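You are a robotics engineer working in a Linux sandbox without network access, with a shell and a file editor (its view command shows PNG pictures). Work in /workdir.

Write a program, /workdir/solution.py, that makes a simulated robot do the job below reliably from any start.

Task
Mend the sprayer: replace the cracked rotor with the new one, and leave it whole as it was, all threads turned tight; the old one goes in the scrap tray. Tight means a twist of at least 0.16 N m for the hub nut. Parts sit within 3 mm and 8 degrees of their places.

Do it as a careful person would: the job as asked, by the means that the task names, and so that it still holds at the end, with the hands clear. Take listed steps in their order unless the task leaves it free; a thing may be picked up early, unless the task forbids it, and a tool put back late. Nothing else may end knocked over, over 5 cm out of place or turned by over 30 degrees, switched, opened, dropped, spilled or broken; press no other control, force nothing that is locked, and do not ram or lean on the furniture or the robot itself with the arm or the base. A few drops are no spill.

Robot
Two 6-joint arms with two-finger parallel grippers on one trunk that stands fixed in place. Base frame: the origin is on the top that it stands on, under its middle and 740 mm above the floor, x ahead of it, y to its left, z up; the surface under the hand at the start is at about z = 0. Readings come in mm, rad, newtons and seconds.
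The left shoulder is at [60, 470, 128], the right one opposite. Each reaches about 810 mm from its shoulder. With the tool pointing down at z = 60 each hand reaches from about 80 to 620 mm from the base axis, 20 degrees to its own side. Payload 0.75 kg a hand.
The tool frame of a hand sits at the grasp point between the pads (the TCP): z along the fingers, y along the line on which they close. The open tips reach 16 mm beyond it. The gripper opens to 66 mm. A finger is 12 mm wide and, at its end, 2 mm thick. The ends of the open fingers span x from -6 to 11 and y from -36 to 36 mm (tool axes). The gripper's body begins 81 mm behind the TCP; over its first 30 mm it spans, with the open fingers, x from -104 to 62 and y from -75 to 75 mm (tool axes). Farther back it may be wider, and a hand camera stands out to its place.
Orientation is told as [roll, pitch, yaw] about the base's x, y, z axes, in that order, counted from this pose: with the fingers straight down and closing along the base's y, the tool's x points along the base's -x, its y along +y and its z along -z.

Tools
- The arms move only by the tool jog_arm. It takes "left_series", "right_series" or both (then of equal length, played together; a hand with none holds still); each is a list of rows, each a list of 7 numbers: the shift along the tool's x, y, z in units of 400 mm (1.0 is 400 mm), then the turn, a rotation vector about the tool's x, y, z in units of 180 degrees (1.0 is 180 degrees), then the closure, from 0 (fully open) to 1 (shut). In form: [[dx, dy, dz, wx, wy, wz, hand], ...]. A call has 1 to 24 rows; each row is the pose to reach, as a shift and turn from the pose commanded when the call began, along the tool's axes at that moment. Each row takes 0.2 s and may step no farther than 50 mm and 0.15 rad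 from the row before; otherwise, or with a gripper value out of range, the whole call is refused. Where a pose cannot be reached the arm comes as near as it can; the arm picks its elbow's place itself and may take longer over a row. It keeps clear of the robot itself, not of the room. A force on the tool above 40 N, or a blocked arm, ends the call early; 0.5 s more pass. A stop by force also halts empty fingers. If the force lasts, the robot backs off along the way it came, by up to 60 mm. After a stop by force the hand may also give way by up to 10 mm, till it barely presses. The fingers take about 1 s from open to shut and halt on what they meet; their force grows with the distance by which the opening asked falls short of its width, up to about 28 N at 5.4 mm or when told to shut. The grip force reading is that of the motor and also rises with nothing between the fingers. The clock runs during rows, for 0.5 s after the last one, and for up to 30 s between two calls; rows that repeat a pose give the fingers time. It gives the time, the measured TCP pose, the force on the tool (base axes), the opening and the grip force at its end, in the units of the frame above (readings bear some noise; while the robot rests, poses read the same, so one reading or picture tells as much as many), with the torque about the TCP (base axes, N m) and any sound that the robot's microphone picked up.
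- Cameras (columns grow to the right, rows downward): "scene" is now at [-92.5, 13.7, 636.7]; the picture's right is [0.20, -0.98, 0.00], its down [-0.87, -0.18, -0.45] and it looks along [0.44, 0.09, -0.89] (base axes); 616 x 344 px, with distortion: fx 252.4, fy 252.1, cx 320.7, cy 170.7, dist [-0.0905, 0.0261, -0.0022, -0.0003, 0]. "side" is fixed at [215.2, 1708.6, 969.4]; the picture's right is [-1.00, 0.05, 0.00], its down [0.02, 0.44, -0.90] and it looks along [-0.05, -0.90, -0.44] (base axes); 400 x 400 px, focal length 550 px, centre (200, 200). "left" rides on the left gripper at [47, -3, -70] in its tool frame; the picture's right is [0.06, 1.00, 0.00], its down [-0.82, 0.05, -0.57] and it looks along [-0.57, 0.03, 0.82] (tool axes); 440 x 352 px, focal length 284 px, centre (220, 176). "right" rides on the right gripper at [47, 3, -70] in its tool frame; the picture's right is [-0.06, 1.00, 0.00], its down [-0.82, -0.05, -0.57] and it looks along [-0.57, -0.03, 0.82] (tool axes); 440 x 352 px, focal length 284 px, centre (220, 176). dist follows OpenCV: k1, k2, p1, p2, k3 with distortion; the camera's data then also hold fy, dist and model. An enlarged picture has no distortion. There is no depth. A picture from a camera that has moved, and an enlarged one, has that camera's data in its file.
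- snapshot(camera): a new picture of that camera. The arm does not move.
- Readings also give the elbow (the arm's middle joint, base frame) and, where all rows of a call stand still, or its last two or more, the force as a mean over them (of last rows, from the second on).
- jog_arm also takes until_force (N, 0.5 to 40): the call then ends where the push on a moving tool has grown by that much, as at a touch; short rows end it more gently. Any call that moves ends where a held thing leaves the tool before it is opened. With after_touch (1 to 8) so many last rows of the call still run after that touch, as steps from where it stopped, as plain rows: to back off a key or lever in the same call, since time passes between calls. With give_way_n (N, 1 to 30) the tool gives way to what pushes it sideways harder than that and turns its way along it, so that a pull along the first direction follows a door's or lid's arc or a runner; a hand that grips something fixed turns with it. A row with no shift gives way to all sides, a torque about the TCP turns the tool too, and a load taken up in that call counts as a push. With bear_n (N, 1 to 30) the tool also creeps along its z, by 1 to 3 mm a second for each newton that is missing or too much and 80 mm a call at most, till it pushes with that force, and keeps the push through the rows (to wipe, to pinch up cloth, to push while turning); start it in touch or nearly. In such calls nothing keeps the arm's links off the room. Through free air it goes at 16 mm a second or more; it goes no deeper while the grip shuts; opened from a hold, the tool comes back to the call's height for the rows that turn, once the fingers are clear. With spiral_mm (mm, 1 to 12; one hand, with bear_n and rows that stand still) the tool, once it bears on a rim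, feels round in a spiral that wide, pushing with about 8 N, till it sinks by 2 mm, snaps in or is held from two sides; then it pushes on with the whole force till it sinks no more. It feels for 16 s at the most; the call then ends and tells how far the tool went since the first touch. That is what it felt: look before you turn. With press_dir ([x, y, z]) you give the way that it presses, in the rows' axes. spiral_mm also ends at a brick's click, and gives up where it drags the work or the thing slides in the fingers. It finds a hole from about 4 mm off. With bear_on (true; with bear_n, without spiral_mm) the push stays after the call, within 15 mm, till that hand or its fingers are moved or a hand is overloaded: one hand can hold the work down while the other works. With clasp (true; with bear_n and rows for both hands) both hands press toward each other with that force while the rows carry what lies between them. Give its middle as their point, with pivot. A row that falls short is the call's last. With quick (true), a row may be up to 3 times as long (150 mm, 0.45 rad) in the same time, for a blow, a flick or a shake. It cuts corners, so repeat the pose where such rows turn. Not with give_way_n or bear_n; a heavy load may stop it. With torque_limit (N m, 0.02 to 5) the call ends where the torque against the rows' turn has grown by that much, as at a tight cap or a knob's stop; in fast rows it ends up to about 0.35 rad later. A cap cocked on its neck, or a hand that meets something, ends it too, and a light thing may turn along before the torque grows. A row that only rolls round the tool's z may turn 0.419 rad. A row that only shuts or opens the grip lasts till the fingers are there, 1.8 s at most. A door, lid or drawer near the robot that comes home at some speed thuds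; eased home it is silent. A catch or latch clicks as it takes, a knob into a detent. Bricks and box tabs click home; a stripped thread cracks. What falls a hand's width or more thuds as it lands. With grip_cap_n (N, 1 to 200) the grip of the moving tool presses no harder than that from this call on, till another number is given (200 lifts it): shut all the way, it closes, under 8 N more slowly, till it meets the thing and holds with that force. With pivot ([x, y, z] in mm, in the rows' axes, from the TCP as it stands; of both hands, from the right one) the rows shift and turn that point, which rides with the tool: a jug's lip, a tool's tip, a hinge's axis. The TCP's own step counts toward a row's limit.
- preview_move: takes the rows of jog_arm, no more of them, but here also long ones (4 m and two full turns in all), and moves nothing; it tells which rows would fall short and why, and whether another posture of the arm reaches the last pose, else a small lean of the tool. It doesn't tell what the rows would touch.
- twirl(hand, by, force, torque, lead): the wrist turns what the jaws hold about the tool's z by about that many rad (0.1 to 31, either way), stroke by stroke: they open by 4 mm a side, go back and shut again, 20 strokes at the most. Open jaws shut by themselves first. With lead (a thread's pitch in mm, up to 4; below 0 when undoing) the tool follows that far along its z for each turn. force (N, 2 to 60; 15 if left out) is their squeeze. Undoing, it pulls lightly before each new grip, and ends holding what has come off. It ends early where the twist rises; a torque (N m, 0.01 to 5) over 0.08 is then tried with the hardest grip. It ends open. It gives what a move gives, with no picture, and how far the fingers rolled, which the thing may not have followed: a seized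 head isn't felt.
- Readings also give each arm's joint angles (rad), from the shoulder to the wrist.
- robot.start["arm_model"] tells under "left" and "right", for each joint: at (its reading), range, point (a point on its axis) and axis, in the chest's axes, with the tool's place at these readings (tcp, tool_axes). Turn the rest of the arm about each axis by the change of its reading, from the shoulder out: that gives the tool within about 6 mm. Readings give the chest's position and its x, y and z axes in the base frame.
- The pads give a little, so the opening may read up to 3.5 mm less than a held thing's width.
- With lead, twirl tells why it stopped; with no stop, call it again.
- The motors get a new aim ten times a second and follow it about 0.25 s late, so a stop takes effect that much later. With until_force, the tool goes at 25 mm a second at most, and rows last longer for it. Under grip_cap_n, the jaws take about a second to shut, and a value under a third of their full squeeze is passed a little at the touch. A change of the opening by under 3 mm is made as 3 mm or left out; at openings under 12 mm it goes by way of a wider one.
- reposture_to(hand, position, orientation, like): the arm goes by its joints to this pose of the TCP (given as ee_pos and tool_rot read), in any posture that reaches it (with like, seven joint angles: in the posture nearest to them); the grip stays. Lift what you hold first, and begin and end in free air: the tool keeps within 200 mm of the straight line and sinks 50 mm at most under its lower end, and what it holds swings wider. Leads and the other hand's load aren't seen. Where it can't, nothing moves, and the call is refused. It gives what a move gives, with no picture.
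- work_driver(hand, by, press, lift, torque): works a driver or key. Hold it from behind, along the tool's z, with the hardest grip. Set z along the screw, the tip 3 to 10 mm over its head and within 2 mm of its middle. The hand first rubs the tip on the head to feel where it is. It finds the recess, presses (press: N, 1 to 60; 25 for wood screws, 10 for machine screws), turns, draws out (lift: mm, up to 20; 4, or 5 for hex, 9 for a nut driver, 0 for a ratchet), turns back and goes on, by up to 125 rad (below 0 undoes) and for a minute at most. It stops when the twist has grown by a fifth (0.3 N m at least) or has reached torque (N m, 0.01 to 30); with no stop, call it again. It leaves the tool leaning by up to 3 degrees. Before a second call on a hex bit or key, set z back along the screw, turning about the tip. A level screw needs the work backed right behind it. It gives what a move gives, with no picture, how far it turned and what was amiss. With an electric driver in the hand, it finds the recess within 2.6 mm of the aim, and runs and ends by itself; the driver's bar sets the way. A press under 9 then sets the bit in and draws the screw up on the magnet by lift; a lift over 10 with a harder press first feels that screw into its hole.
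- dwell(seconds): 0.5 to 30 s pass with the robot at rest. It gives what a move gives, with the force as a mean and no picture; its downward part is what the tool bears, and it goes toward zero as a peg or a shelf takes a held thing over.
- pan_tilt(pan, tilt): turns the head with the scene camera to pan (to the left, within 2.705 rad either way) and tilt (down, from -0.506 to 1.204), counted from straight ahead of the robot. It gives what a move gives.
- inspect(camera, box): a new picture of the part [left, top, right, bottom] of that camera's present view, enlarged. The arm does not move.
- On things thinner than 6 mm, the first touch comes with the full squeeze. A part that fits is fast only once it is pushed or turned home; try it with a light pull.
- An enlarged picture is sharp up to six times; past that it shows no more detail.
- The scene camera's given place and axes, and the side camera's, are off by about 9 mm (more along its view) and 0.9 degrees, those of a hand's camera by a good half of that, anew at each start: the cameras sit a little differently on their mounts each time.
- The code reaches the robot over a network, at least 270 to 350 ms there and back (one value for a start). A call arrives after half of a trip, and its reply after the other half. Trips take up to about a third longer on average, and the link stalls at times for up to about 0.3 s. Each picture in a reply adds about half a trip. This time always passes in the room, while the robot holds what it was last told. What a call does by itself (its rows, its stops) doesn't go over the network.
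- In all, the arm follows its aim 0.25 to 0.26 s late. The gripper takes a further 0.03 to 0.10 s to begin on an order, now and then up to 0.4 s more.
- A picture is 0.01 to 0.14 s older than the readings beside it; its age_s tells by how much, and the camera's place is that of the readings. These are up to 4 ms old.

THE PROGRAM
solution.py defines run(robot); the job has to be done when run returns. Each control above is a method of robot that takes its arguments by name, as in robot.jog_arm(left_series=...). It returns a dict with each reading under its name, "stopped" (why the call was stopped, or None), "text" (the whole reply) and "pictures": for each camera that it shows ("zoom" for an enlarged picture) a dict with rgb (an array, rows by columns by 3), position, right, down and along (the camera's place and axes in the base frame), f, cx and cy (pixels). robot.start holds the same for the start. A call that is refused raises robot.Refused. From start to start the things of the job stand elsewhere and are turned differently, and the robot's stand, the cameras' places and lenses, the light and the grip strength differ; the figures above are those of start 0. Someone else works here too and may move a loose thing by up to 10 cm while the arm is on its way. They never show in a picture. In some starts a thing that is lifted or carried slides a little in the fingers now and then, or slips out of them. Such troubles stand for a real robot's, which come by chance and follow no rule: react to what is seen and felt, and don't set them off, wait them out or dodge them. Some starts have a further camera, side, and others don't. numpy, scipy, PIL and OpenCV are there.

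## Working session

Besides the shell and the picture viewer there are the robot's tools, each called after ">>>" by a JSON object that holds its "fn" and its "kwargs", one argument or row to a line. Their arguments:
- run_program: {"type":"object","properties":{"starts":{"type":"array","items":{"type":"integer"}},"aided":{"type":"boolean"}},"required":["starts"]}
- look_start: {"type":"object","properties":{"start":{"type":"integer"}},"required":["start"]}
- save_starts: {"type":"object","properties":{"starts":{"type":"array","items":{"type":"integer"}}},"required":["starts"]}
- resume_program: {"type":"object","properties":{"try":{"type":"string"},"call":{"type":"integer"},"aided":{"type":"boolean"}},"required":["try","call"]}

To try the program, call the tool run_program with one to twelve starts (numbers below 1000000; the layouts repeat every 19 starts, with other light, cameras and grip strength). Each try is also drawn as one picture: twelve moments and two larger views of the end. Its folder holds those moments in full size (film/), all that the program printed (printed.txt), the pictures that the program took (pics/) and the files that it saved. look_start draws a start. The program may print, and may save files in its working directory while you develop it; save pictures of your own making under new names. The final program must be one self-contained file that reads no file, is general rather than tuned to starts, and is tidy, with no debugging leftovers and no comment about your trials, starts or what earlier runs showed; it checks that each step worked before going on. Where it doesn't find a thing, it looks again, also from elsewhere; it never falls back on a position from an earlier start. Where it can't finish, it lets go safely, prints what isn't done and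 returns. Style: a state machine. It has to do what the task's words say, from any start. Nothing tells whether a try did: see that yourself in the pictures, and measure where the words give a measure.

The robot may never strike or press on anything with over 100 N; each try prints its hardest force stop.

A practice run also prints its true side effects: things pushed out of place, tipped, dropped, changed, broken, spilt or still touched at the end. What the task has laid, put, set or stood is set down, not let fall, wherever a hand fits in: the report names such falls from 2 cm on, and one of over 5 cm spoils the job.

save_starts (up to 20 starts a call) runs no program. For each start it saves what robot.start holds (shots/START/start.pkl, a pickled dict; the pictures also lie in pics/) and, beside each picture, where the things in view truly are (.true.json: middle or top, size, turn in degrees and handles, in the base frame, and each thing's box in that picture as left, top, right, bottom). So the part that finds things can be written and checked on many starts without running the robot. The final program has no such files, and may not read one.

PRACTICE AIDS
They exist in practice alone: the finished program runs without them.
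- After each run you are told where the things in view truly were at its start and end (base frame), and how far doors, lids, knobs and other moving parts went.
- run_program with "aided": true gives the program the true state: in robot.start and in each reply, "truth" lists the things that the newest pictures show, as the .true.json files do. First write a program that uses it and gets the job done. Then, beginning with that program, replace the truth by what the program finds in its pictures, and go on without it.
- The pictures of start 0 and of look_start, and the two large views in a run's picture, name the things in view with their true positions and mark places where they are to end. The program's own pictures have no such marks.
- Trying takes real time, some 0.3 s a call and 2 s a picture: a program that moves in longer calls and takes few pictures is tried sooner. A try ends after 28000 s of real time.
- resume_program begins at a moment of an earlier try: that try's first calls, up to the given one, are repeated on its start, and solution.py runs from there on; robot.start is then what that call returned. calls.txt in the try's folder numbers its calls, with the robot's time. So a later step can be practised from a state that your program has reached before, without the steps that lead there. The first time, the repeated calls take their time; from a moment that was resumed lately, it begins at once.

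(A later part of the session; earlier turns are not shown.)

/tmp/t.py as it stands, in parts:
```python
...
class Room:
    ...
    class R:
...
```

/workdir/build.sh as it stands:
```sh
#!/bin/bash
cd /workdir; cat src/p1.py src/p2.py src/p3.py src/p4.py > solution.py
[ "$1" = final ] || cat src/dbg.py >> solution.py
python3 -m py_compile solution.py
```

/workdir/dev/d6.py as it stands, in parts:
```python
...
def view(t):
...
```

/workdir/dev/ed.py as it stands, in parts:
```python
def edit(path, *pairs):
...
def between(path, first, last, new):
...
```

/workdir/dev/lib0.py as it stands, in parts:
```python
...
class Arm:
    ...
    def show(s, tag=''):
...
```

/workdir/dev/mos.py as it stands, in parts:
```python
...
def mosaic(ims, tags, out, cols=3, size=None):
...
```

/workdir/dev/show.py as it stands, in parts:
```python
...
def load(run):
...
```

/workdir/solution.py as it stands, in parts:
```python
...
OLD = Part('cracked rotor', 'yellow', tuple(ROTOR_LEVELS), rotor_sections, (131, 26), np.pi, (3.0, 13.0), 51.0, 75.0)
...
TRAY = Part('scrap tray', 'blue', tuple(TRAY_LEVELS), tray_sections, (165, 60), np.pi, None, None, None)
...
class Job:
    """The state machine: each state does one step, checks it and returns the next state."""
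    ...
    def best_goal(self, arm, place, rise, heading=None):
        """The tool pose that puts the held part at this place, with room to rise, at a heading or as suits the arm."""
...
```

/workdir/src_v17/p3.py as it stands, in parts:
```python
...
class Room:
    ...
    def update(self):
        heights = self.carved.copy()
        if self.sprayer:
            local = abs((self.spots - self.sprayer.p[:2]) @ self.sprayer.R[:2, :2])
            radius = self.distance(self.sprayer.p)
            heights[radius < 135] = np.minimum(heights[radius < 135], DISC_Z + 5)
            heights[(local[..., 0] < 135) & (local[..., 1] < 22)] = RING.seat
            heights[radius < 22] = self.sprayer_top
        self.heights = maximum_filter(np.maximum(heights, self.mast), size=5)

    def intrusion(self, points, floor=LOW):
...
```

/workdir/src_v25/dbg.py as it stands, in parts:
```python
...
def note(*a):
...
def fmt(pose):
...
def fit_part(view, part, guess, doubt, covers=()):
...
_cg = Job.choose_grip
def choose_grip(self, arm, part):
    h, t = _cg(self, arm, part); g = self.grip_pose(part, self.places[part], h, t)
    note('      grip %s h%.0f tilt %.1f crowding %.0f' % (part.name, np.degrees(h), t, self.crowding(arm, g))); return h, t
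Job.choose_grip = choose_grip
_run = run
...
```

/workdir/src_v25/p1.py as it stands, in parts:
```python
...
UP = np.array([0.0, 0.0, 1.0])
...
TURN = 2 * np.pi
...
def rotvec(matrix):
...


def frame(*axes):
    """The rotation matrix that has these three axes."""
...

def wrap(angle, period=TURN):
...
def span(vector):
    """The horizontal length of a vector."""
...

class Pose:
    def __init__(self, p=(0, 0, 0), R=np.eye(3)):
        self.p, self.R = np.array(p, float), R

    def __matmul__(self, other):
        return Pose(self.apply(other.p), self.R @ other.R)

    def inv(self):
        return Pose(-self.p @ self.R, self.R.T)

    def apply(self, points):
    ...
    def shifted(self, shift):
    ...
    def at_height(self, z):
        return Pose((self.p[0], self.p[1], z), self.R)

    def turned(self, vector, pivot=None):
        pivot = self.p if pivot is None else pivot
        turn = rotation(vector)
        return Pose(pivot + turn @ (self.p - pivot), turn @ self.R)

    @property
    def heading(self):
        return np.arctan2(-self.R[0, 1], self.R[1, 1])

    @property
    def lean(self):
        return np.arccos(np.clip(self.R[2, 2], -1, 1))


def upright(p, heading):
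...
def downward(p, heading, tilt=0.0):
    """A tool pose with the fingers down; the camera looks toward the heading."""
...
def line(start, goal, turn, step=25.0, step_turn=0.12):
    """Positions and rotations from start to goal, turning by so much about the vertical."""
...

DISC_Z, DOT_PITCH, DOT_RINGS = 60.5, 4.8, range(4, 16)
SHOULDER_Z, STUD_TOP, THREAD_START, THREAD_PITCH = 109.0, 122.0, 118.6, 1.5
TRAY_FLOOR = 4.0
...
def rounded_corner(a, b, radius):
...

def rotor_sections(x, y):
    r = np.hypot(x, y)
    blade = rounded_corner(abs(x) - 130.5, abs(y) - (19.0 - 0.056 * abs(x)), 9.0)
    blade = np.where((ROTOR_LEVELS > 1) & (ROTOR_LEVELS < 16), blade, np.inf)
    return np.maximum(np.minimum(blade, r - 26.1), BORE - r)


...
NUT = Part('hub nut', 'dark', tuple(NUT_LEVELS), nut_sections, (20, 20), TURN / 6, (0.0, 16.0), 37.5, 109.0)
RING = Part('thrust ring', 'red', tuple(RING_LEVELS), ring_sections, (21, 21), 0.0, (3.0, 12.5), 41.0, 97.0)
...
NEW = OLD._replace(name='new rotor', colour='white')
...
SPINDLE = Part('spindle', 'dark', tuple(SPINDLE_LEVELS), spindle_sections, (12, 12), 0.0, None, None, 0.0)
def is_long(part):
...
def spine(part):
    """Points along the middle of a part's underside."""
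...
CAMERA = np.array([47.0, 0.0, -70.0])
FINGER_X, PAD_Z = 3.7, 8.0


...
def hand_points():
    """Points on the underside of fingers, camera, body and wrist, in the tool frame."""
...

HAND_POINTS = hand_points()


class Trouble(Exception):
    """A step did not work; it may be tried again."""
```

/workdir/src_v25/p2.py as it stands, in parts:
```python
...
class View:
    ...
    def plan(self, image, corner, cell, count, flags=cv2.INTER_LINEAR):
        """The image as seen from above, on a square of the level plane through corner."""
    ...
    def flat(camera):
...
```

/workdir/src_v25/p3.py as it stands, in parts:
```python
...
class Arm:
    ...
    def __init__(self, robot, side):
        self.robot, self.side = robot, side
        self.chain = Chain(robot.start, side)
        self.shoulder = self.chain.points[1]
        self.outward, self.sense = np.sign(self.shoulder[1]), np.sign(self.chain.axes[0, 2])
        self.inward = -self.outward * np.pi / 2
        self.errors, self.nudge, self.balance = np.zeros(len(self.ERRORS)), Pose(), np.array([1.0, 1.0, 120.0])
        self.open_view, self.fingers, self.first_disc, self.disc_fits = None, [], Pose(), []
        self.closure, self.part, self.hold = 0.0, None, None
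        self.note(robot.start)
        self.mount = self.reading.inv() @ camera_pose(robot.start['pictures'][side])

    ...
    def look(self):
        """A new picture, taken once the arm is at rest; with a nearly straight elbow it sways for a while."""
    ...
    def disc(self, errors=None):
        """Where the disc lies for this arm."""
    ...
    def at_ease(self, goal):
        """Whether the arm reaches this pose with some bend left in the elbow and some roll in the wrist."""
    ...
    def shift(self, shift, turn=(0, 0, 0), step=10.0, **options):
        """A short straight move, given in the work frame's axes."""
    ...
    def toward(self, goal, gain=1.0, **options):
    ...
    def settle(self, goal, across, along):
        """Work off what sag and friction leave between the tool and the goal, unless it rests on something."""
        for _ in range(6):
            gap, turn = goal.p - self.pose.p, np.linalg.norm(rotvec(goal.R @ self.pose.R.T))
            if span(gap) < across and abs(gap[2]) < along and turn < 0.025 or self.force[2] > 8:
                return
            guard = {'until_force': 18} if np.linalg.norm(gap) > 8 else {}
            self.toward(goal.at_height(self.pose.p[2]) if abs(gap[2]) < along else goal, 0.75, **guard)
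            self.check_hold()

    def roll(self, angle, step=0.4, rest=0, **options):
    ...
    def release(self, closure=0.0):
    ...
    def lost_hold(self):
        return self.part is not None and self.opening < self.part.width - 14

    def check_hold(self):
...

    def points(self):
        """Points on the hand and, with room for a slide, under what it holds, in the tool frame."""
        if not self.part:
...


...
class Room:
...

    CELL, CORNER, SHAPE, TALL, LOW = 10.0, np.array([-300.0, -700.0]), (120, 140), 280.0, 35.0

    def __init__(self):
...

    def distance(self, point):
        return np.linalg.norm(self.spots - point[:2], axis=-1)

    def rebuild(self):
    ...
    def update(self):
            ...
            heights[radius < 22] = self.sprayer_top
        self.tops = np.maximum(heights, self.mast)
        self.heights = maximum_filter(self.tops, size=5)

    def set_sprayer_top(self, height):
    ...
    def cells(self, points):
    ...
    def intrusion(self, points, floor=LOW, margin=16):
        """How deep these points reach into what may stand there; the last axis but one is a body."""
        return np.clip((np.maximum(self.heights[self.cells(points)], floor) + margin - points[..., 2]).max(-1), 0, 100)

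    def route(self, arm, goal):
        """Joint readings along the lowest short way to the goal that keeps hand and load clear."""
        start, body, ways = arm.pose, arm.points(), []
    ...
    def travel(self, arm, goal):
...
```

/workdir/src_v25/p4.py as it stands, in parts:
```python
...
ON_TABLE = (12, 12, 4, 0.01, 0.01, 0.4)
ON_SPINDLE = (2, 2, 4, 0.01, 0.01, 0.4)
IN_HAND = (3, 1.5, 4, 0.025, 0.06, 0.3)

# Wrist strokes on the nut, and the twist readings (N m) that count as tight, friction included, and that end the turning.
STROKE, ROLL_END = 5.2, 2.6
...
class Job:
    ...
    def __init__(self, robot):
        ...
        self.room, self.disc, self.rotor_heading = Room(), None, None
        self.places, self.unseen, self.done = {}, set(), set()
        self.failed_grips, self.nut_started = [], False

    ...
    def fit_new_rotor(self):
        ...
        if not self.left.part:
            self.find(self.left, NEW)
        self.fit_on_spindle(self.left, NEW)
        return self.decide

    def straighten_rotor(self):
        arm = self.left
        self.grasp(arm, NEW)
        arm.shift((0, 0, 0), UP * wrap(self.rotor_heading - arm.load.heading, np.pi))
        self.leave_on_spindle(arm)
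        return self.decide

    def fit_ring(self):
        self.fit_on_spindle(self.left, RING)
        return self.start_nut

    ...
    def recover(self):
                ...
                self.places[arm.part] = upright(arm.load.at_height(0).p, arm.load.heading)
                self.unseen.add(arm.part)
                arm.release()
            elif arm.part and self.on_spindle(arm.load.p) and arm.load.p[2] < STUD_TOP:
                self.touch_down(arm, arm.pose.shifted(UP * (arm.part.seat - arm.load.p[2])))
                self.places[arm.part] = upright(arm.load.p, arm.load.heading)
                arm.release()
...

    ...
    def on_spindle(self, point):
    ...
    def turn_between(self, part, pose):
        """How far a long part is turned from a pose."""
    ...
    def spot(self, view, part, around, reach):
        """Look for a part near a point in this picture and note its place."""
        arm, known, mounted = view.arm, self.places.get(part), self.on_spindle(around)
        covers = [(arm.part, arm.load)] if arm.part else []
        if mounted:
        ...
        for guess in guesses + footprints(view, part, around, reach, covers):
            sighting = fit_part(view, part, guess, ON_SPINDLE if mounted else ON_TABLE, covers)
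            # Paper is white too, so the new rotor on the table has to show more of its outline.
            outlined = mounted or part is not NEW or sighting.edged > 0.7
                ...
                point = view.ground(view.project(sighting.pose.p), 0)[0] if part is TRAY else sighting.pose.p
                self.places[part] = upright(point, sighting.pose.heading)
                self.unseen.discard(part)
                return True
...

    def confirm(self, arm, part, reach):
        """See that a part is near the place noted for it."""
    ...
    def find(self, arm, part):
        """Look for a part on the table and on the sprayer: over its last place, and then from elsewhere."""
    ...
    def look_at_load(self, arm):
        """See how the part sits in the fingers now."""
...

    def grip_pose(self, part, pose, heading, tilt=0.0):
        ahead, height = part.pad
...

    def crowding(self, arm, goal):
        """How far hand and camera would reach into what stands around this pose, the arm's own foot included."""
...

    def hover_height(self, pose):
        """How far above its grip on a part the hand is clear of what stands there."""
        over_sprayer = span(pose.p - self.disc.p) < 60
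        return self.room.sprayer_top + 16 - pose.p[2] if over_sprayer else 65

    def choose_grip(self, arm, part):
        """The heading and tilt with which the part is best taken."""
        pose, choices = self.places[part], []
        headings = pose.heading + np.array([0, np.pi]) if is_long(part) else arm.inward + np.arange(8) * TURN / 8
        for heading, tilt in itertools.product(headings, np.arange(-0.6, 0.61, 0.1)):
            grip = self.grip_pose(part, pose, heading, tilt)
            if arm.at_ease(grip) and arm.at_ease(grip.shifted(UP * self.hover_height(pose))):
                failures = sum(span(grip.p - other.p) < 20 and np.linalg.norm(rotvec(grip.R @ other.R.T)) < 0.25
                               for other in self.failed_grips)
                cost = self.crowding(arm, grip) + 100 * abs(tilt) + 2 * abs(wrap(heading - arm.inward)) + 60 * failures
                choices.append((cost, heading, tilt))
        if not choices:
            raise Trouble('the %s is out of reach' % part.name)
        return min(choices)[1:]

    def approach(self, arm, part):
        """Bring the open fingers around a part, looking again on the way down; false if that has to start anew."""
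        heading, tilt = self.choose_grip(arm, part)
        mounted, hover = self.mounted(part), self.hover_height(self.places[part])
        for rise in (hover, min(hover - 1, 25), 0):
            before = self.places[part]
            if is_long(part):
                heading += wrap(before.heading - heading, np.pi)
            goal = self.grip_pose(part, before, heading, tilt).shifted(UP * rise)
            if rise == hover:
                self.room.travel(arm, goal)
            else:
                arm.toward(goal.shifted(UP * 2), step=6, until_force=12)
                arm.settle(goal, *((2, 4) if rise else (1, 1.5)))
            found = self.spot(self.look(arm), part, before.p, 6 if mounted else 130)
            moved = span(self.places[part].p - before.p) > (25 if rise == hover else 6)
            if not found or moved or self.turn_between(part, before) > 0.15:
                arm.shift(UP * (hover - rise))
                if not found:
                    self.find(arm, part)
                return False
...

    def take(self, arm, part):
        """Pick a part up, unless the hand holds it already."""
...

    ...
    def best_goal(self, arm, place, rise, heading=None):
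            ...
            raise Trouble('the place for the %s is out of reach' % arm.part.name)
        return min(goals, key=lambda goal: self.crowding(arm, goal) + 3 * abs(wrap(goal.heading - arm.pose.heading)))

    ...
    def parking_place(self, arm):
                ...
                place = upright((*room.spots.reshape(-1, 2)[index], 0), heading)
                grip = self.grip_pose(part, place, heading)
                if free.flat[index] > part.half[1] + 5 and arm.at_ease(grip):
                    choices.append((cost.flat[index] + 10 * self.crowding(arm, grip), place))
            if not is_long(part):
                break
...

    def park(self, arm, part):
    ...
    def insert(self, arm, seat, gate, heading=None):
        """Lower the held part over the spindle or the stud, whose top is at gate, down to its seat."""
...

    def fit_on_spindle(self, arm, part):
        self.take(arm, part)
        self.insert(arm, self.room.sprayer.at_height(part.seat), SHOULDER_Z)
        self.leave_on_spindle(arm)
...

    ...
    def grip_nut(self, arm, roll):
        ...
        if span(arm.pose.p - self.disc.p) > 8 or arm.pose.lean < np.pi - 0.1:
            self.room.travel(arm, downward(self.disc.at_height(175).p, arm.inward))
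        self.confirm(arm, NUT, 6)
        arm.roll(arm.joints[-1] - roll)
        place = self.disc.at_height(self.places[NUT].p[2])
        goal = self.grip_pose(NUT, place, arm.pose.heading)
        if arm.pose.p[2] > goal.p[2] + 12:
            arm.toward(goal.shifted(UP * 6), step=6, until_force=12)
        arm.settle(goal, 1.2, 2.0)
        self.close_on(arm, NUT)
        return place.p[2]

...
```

```bash
cd /workdir && cat dev/map.py; cat > dev/map2.py <<'E'
import sys
args=sys.argv[1:]
exec(open('/workdir/dev/show.py').read().split("if __name__")[0])
ims=[]
for r in args:
    L,V=load(r)
    h=L['carved']; im=cv2.applyColorMap(np.clip(h*255/280,0,255).astype(np.uint8),cv2.COLORMAP_TURBO)
    im=cv2.resize(im[::-1,::-1],None,fx=4,fy=4,interpolation=cv2.INTER_NEAREST)
    P=lambda p:(int((139.5-(p[1]+700)/10)*4),int((119.5-(p[0]+300)/10)*4))
    for s in ((60,470),(60,-470),(0,0)): cv2.circle(im,P(s),40,(255,255,255),1)
    t=[x for v in V if v.truth for x in v.truth if x['name']=='new rotor'][0]
    a=np.radians(t['yaw']); c=np.array(t['centre'][:2]); u=130*np.array([np.cos(a),np.sin(a)])
    cv2.line(im,P(c-u),P(c+u),(255,255,255),2)
    ims.append(im)
mosaic(ims,args,'/workdir/v/a.png',cols=2,size=(560,480))
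E
python3 dev/map2.py 024/78 024/94 025/111 025/108
```

```text
import sys,pickle,glob,numpy as np,cv2
sys.path.insert(0,'/workdir/dev'); from mos import mosaic
ims=[];tags=[]
for d in sum([sorted(glob.glob('/workdir/runs/%s*'%r)) for r in sys.argv[1:]],[]):
    L=pickle.load(open(d+'/log.pkl','rb'))
    H=L['carved']; im=cv2.applyColorMap((H/280*255).astype(np.uint8),cv2.COLORMAP_JET); im[H==0]=255
    im=cv2.resize(im[::-1,::-1],None,fx=3,fy=3,interpolation=0); ims.append(im); tags.append(d.split('/')[-1])
mosaic(ims,tags,'/workdir/v/b.png',cols=min(3,len(ims)))
```

View /workdir/v/a.png

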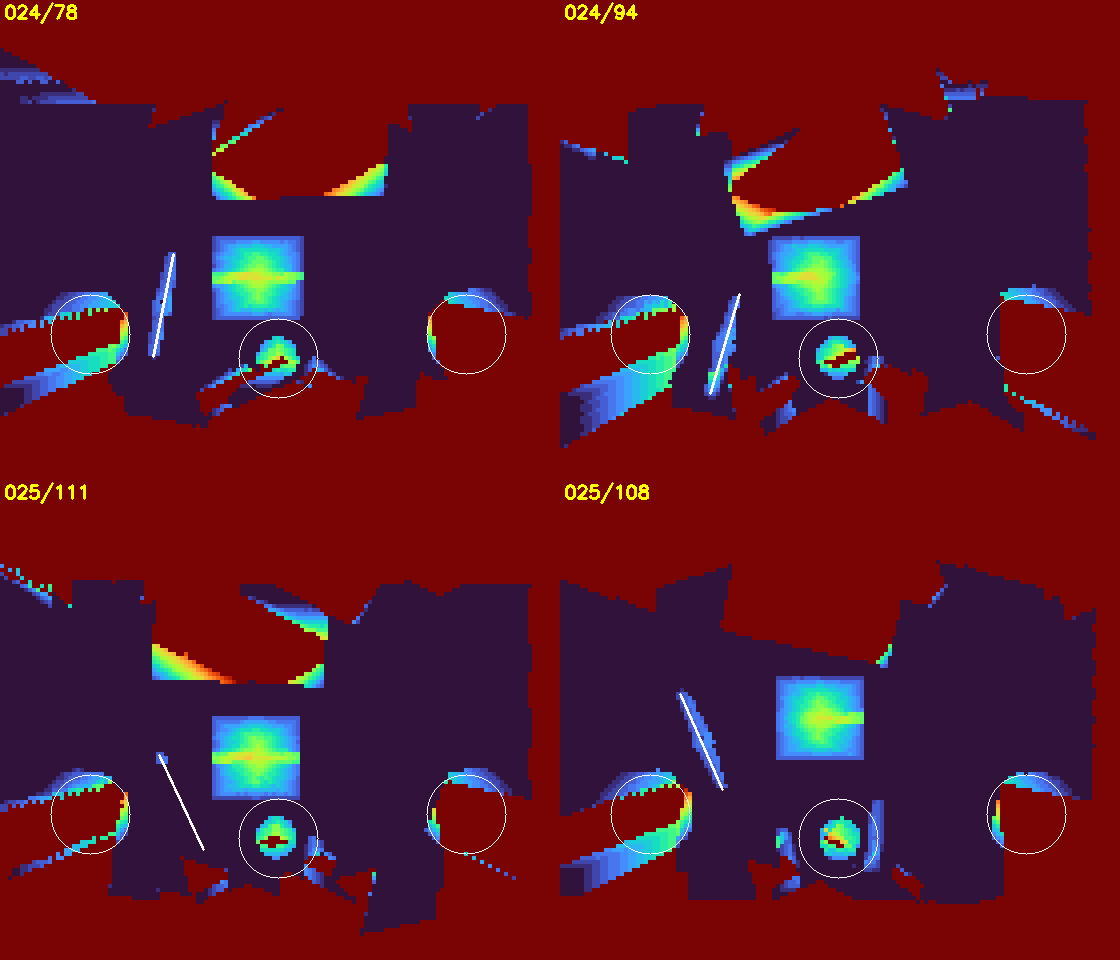

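```bash
cd /workdir && cat dev/ed.py; cat > /tmp/tub.py <<'E'
exec(open('/workdir/dev/show.py').read().split("if __name__")[0])
L,V=load('025/108')
d=Pose(*L['disc']); print(d.p,d.heading)
ims=[]
for v in V[34:42]:
    pass
for i,z in ((12,60.5),(12,14),(41,60.5),(41,14)):
    v=V[i]; im=v.plan(v.rgb[:,:,::-1],np.array([d.p[0]-150,d.p[1]-150,z]),0.6,500).clip(0,255).astype(np.uint8).copy()
    for r in (80,85,90): cv2.circle(im,(250,250),int(r/0.6),(0,255,0) if r==85 else (0,0,255),1)
    ims.append(im)
mosaic(ims,['a','b','c','d'],'/workdir/v/a.png',cols=2,size=(500,500))
E
python3 /tmp/tub.py
```

```text
def edit(path, *pairs):
    s=open('/workdir/src/'+path).read()
    for a,b in zip(pairs[::2],pairs[1::2]):
        assert s.count(a)==1,(s.count(a),a)
        s=s.replace(a,b)
    open('/workdir/src/'+path,'w').write(s)
def between(path, first, last, new):
    s=open('/workdir/src/'+path).read()
    assert s.count(first)==1,(s.count(first),first)
    i=s.index(first); j=s.index(last,i+1) if last else len(s)
    open('/workdir/src/'+path,'w').write(s[:i]+new+s[j:])
[299.16  43.85  60.5 ] -1.5789963360838026
```

View /workdir/v/a.png

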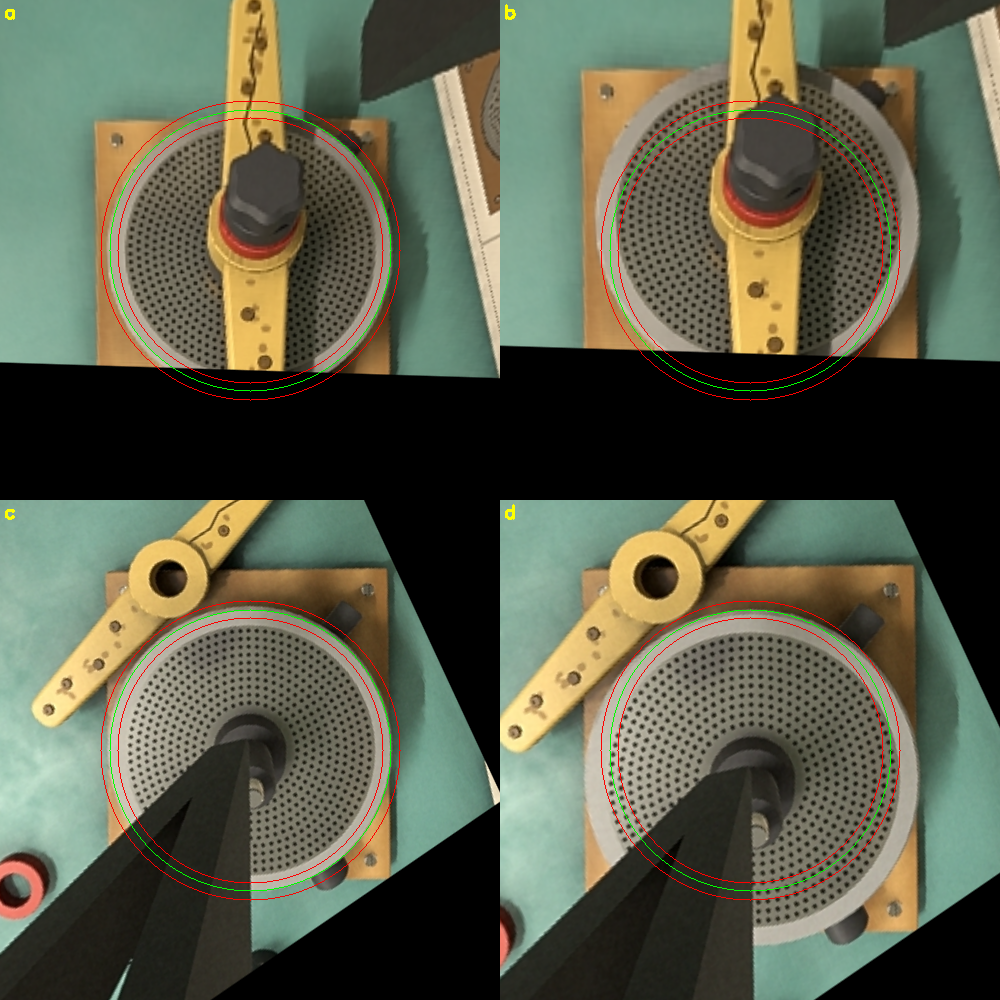

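```bash
cd /workdir && cat > /tmp/e1.py <<'E'
import sys; sys.path.insert(0,'/workdir/dev')
from ed import *
edit('p1.py',
"""DISC_Z, DOT_PITCH, DOT_RINGS = 60.5, 4.8, range(4, 16)
""","""BOARD_Z, TUB_RADIUS = 14.0, 85.0
DISC_Z, DOT_PITCH, DOT_RINGS = 60.5, 4.8, range(4, 16)
""",
"""def rotor_sections(x, y):
    r = np.hypot(x, y)
    blade = rounded_corner(abs(x) - 130.5, abs(y) - (19.0 - 0.056 * abs(x)), 9.0)
""","""def blade_width(x):
    return 38.0 - 0.112 * abs(x)


def rotor_sections(x, y):
    r = np.hypot(x, y)
    blade = rounded_corner(abs(x) - 130.5, abs(y) - blade_width(x) / 2, 9.0)
""",
"""FINGER_X, PAD_Z = 3.7, 8.0
""","""FINGER_X, PAD_Z, FULL_OPENING = 3.7, 8.0, 66.0
""",
"""HAND_POINTS = hand_points()

""","""HAND_POINTS = hand_points()
RAIL_POINTS = np.array(list(itertools.product((-25, 25), (-75, 75), (-45, -110))))


def finger_points(opening):
    \"\"\"Points on the outer edges of both fingers, in the tool frame.\"\"\"
    return np.array([(x, side * (opening / 2 + 1.4 + 0.454 * back), 16 - back) for side in (-1, 1)
                     for back in range(0, 80, 8) for x in (-1.4 - 0.343 * back, 8.8 + 0.2 * back)])


class Grip(namedtuple('Grip', 'part heading tilt along', defaults=(0.0, 0.0))):
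    \"\"\"A way to take a part: by its hub or, so far along the heading from it, by a blade.\"\"\"

    @property
    def width(self):
        return blade_width(self.along) - 1 if self.along else self.part.width

    @property
    def opening(self):
        return self.width + 18 if self.along else FULL_OPENING

    def tool(self, pose):
        \"\"\"The tool's pose on the part at this pose.\"\"\"
        ahead, height = self.part.pad
        turn = self.heading - pose.heading
        turn -= wrap(turn, np.pi) if is_long(self.part) else 0.0
        pads = downward((self.along, 0, height - 2 * bool(self.along)), 0, self.tilt)
        return pose @ upright((0, 0, 0), turn) @ pads @ Pose((-ahead, 0, -PAD_Z))

""")
edit('p3.py',
"self.closure, self.part, self.hold = 0.0, None, None","self.closure, self.part, self.hold, self.held_width = 0.0, None, None, 0.0",
"self.opening < self.part.width - 14","self.opening < self.held_width - 14",
"""            guard = {'until_force': 18} if np.linalg.norm(gap) > 8 else {}
            self.toward(goal.at_height(self.pose.p[2]) if abs(gap[2]) < along else goal, 0.75, **guard)
            self.check_hold()
""","""            before, guard = self.pose.p, {'until_force': 18} if np.linalg.norm(gap) > 8 else {}
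            self.toward(goal.at_height(before[2]) if abs(gap[2]) < along else goal, 0.75, **guard)
            self.check_hold()
            if guard and np.linalg.norm(self.pose.p - before) < 1.5:
                return
""",
"""    def points(self):
""","""    @property
    def load_height(self):
        \"\"\"The height of the held part's lower end.\"\"\"
        return self.load.apply(spine(self.part))[:, 2].min()

    def points(self):
""",
"""        self.tops = np.maximum(heights, self.mast)
        self.heights = maximum_filter(self.tops, size=5)
""","""        self.heights = maximum_filter(np.maximum(heights, self.mast), size=5)
""",
"""    def route(self, arm, goal):
""","""    def crowding(self, arm, tool, opening=FULL_OPENING):
        \"\"\"A cost for how far the hand at this pose reaches into the sprayer, its own foot and what may stand there.\"\"\"
        fingers, body = tool.apply(finger_points(opening)), tool.apply(HAND_POINTS[HAND_POINTS[:, 2] < -30])
        radius = distances(fingers, self.sprayer.p)
        in_sprayer = max(np.minimum(reach + 3 - radius, top + 2 - fingers[:, 2]).max()
                         for reach, top in ((TUB_RADIUS, DISC_Z), (SPINDLE.half[0], STUD_TOP)))
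        in_foot = self.FOOT - distances(tool.apply(RAIL_POINTS), arm.shoulder).min()
        tips = fingers[(fingers[:, 2] < self.LOW) & (radius > 150)]
        body = body[distances(body, arm.shoulder) > self.FOOT + 25]
        return (30 * max(in_sprayer, 0) + 10 * max(in_foot, 0) + self.intrusion(body, 0, 6)
                + np.clip(self.carved[self.cells(tips)] - tips[:, 2], 0, 20).sum() / 12)

    def route(self, arm, goal):
""",
"""    CELL, CORNER, SHAPE, TALL, LOW = 10.0, np.array([-300.0, -700.0]), (120, 140), 280.0, 35.0
""","""    CELL, CORNER, SHAPE = 10.0, np.array([-300.0, -700.0]), (120, 140)
    TALL, LOW, FOOT = 280.0, 35.0, 110.0
""",
"""        return np.linalg.norm(self.spots - point[:2], axis=-1)
""","""        return distances(self.spots, point)
""",
"""points[..., 2]).max(-1), 0, 100)""","""points[..., 2]).max(-1, initial=0), 0, 100)""")
edit('p1.py',"""class Pose:
""","""def distances(points, point):
    \"\"\"The horizontal distances of points from one point.\"\"\"
    return np.linalg.norm(points[..., :2] - point[:2], axis=-1)


class Pose:
""","BOARD_Z, TUB_RADIUS = 14.0, 85.0\nDISC_Z, DOT_PITCH, DOT_RINGS = 60.5, 4.8, range(4, 16)","TUB_RADIUS, DISC_Z, DOT_PITCH, DOT_RINGS = 85.0, 60.5, 4.8, range(4, 16)")

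edit('p4.py',
"""IN_HAND = (3, 1.5, 4, 0.025, 0.06, 0.3)
""","""IN_HAND = (3, 1.5, 4, 0.025, 0.06, 0.3)
FALLEN = (20, 15, 20, 0.15, 0.3, 0.3)
""",
"""        self.places, self.unseen, self.done = {}, set(), set()
""","""        self.places, self.unseen, self.fallen, self.done = {}, set(), set(), set()
""",
"""            self.find(self.left, NEW)
        self.fit_on_spindle(self.left, NEW)
        return self.decide
""","""            self.find(self.left, NEW)
        self.take(self.left, NEW)
        if span(self.left.hold.inv().p) > 35:
            return self.park_new_rotor
        self.fit_on_spindle(self.left)
        return self.decide

    def park_new_rotor(self):
        \"\"\"A rotor taken by a blade is laid where its hub can be gripped.\"\"\"
        self.park(self.left, NEW)
        return self.fit_new_rotor
""",
"""        self.fit_on_spindle(self.left, RING)
""","""        self.take(self.left, RING)
        self.fit_on_spindle(self.left)
""",
"""    def fit_on_spindle(self, arm, part):
        self.take(arm, part)
""","""    def fit_on_spindle(self, arm):
        part = arm.part
""",
"""                self.unseen.add(arm.part)
                arm.release()
""","""                self.unseen.add(arm.part)
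                if is_long(arm.part):
                    self.fallen.add(arm.part)
                arm.release()
""",
"""            sighting = fit_part(view, part, guess, ON_SPINDLE if mounted else ON_TABLE, covers)
""","""            sighting = fit_part(view, part, guess, FALLEN if fallen else ON_SPINDLE if mounted else ON_TABLE, covers)
""",
"""        arm, known, mounted = view.arm, self.places.get(part), self.on_spindle(around)
""","""        arm, known, mounted, fallen = view.arm, self.places.get(part), self.on_spindle(around), part in self.fallen
""",
"""                self.places[part] = upright(point, sighting.pose.heading)
""","""                self.places[part] = sighting.pose if fallen else upright(point, sighting.pose.heading)
""",
"""            self.room.travel(arm, downward(self.disc.at_height(175).p, arm.inward))
        self.confirm(arm, NUT, 6)
""","""            self.room.travel(arm, downward(self.disc.at_height(175).p, arm.inward))
        if arm.pose.p[2] > 160:
            self.look(arm)
            arm.toward(downward(self.disc.at_height(145).p, arm.pose.heading), step=6, until_force=12)
        self.confirm(arm, NUT, 6)
""",
"""        goal = self.grip_pose(NUT, place, arm.pose.heading)
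""","""        grip = Grip(NUT, arm.pose.heading)
        goal = grip.tool(place)
""",
"""        arm.settle(goal, 1.2, 2.0)
        self.close_on(arm, NUT)
""","""        arm.settle(goal, 1.2, 2.0)
        self.close_on(arm, grip)
""",
"""key=lambda goal: self.crowding(arm, goal) + 3""","""key=lambda goal: self.room.crowding(arm, goal) + 3""",
"""                grip = self.grip_pose(part, place, heading)
                if free.flat[index] > part.half[1] + 5 and arm.at_ease(grip):
                    choices.append((cost.flat[index] + 10 * self.crowding(arm, grip), place))
""","""                tool = Grip(part, heading).tool(place)
                if free.flat[index] > part.half[1] + 5 and arm.at_ease(tool):
                    choices.append((cost.flat[index] + 10 * room.crowding(arm, tool), place))
""")
between('p4.py','    def grip_pose(self','    def take(self',
'''    def hover_height(self, pose):
        """How far above its grip on a part the hand is clear of what stands there."""
        over_sprayer = span(pose.p - self.disc.p) < 60
        return max(self.room.sprayer_top + 16 - pose.p[2], 30) if over_sprayer else 65

    def choose_grip(self, arm, part):
        """The grip within reach that has most room, is most upright and central, and has not failed before."""
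        pose = self.places[part]
        headings = pose.heading + np.array([0, np.pi]) if is_long(part) else arm.inward + np.arange(8) * TURN / 8
        offsets = (0, -50, 50, -75, 75, -100, 100) if is_long(part) and not self.mounted(part) else (0,)

        def cost(grip):
            tool = grip.tool(pose)
            failures = sum(30 + 40 * (np.linalg.norm(rotvec(tool.R @ other.R.T)) < 0.25)
                           for other in self.failed_grips if span(tool.p - other.p) < 20)
            return (self.room.crowding(arm, tool, grip.opening) + 60 * abs(grip.tilt) + 40 * (np.pi - tool.lean)
                    + 2 * abs(wrap(grip.heading - arm.inward)) + 70 * bool(grip.along) + abs(grip.along) / 2 + failures)

        grips = [Grip(part, *way) for way in itertools.product(headings, np.arange(-0.6, 0.61, 0.1), offsets)]
        for grip in sorted(grips, key=cost):
            if all(arm.at_ease(grip.tool(pose).shifted(UP * rise)) for rise in (0, self.hover_height(pose))):
                return grip
        raise Trouble('the %s is out of reach' % part.name)

    def approach(self, arm, grip):
        """Bring the open fingers around a part, looking again on the way down; false if that has to start anew."""
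        part = grip.part
        mounted, hover = self.mounted(part), self.hover_height(self.places[part])
        for rise in (hover, min(hover - 1, 25), 0):
            before = self.places[part]
            goal = grip.tool(before).shifted(before.R[:, 2] * rise)
            if rise == hover:
                self.room.travel(arm, goal)
            else:
                arm.toward(goal.shifted(UP * 2), step=6, until_force=12)
                arm.settle(goal, *((2, 4) if rise else (1, 1.5)))
            blocked = rise < hover and np.linalg.norm(goal.p - arm.pose.p) > 10
            found = self.spot(self.look(arm), part, before.p, 6 if mounted else 130)
            moved = span(self.places[part].p - before.p) > (25 if rise == hover else 6)
            if blocked or not found or moved or self.turn_between(part, before) > 0.15:
                self.failed_grips += [grip.tool(before)] if blocked or not found else []
                arm.shift(before.R[:, 2] * (hover - rise))
                if not found:
                    self.find(arm, part)
                return False
        goal = grip.tool(self.places[part])
        arm.settle(goal, 1.5, 1.5)
        if np.linalg.norm(goal.p - arm.pose.p) > 4:
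            self.failed_grips.append(goal)
            arm.shift(self.places[part].R[:, 2] * hover)
            return False
        return True

    def close_on(self, arm, grip):
        part = grip.part
        hold = arm.pose.inv() @ self.places[part]
        if not is_long(part):
            spare = self.places[part].heading - arm.pose.heading
            hold = hold @ upright((0, 0, 0), (wrap(spare, part.period) if part.period else 0) - spare)
        arm.grip(1.0)
        width = arm.opening
        if abs(width - grip.width) > 2.8:
            self.failed_grips.append(arm.pose)
            arm.release(1 - grip.opening / FULL_OPENING)
            raise Trouble('the fingers shut to %.0f mm, which is not the %s' % (width, part.name))
        arm.part, arm.hold, arm.held_width = part, Pose(hold.p * (1, 0, 1), hold.R), width
        self.fallen.discard(part)
        del self.places[part]

    def grasp(self, arm, part):
        if part not in self.places:
            self.find(arm, part)
        for _ in range(5):
            grip = self.choose_grip(arm, part)
            arm.release(1 - grip.opening / FULL_OPENING)
            if self.approach(arm, grip):
                return self.close_on(arm, grip)
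        raise Trouble('the fingers do not get around the %s' % part.name)

    def lift(self, arm):
        """Raise the held part straight up till it is clear."""
        start, over_sprayer = arm.pose, span(arm.load.p - self.disc.p) < 110
        clear = STUD_TOP + 10 if over_sprayer else max(arm.load_height + 10, 45)
        for _ in range(12):
            if arm.load_height > clear:
                self.look_at_load(arm)
                if arm.load_height > clear - 2:
                    break
            arm.toward(start.at_height(arm.pose.p[2] + min(clear + 5 - arm.load_height, 20)), step=5)
            arm.check_hold()
        else:
            raise Trouble('the %s is stuck' % arm.part.name)
        if over_sprayer and arm.load_height < clear + 20:
            # A stretched arm dips as its joints turn back, so it leaves on a rising slope.
            back = (arm.shoulder - arm.pose.p) * (1, 1, 0)
            arm.shift(UP * 30 + 18 * back / span(back), step=6)
            arm.check_hold()

''')
edit('dbg.py',"""    h, t = _cg(self, arm, part); g = self.grip_pose(part, self.places[part], h, t)
    note('      grip %s h%.0f tilt %.1f crowding %.0f' % (part.name, np.degrees(h), t, self.crowding(arm, g))); return h, t
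""","""    g = _cg(self, arm, part)
    note('      grip %s h%.0f tilt %.1f along %d crowding %.0f' % (part.name, np.degrees(g.heading), g.tilt, g.along, self.room.crowding(arm, g.tool(self.places[part]), g.opening))); return g
""")
E
python3 /tmp/e1.py && ./build.sh && grep -n "grip_pose\|\.tops\|self.crowding" src/*.py
```

```text
(no output)
```

```bash
cd /workdir && cat > src/drop.py <<'E'


# ================= forced drops (practice only)
RETRIES, MOST_STATES = 12, 200
DROPS = {OLD: NOLD, NEW: NNEW}
_take = Job.take
def take(self, arm, part):
    fresh = arm.part is not part
    _take(self, arm, part)
    if fresh and DROPS.get(part):
        DROPS[part] -= 1
        rng = np.random.default_rng(int(abs(self.disc.p[0]) * 1e4) % 100000 + DROPS[part] * 7 + (part is NEW) * 1000)
        for _ in range(50):
            bearing = -arm.inward + rng.uniform(-0.9, 0.9)
            place = self.disc.at_height(150).shifted(rng.uniform(10, 190) * np.array([np.cos(bearing), np.sin(bearing), 0]))
            if part is OLD and rng.random() < 0.2:
                place = self.places[TRAY].at_height(150).shifted(rng.uniform(40, 120) * np.array([-np.cos(bearing), -np.sin(bearing), 0]))
            place = upright(place.p, self.rotor_heading + rng.uniform(-1.0, 1.0))
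            try:
                goal = self.best_goal(arm, place, 0)
            except Trouble:
                continue
            if self.room.intrusion(goal.apply(arm.points())) < 8: break
        self.room.travel(arm, goal)
        note('FORCED DROP', part.name, fmt(arm.load), 'from spindle', (arm.load.p - self.disc.p)[:2])
        arm.grip(0.0); arm.grip(1.0)
        arm.check_hold()
Job.take = take
E
cat > dev/dropbuild.sh <<'E'
#!/bin/bash
cd /workdir; ./build.sh; sed "s/NOLD/$1/; s/NNEW/$2/" src/drop.py >> solution.py; python3 -m py_compile solution.py
E
chmod +x dev/dropbuild.sh; dev/dropbuild.sh 3 1
```

```text
(no output)
```

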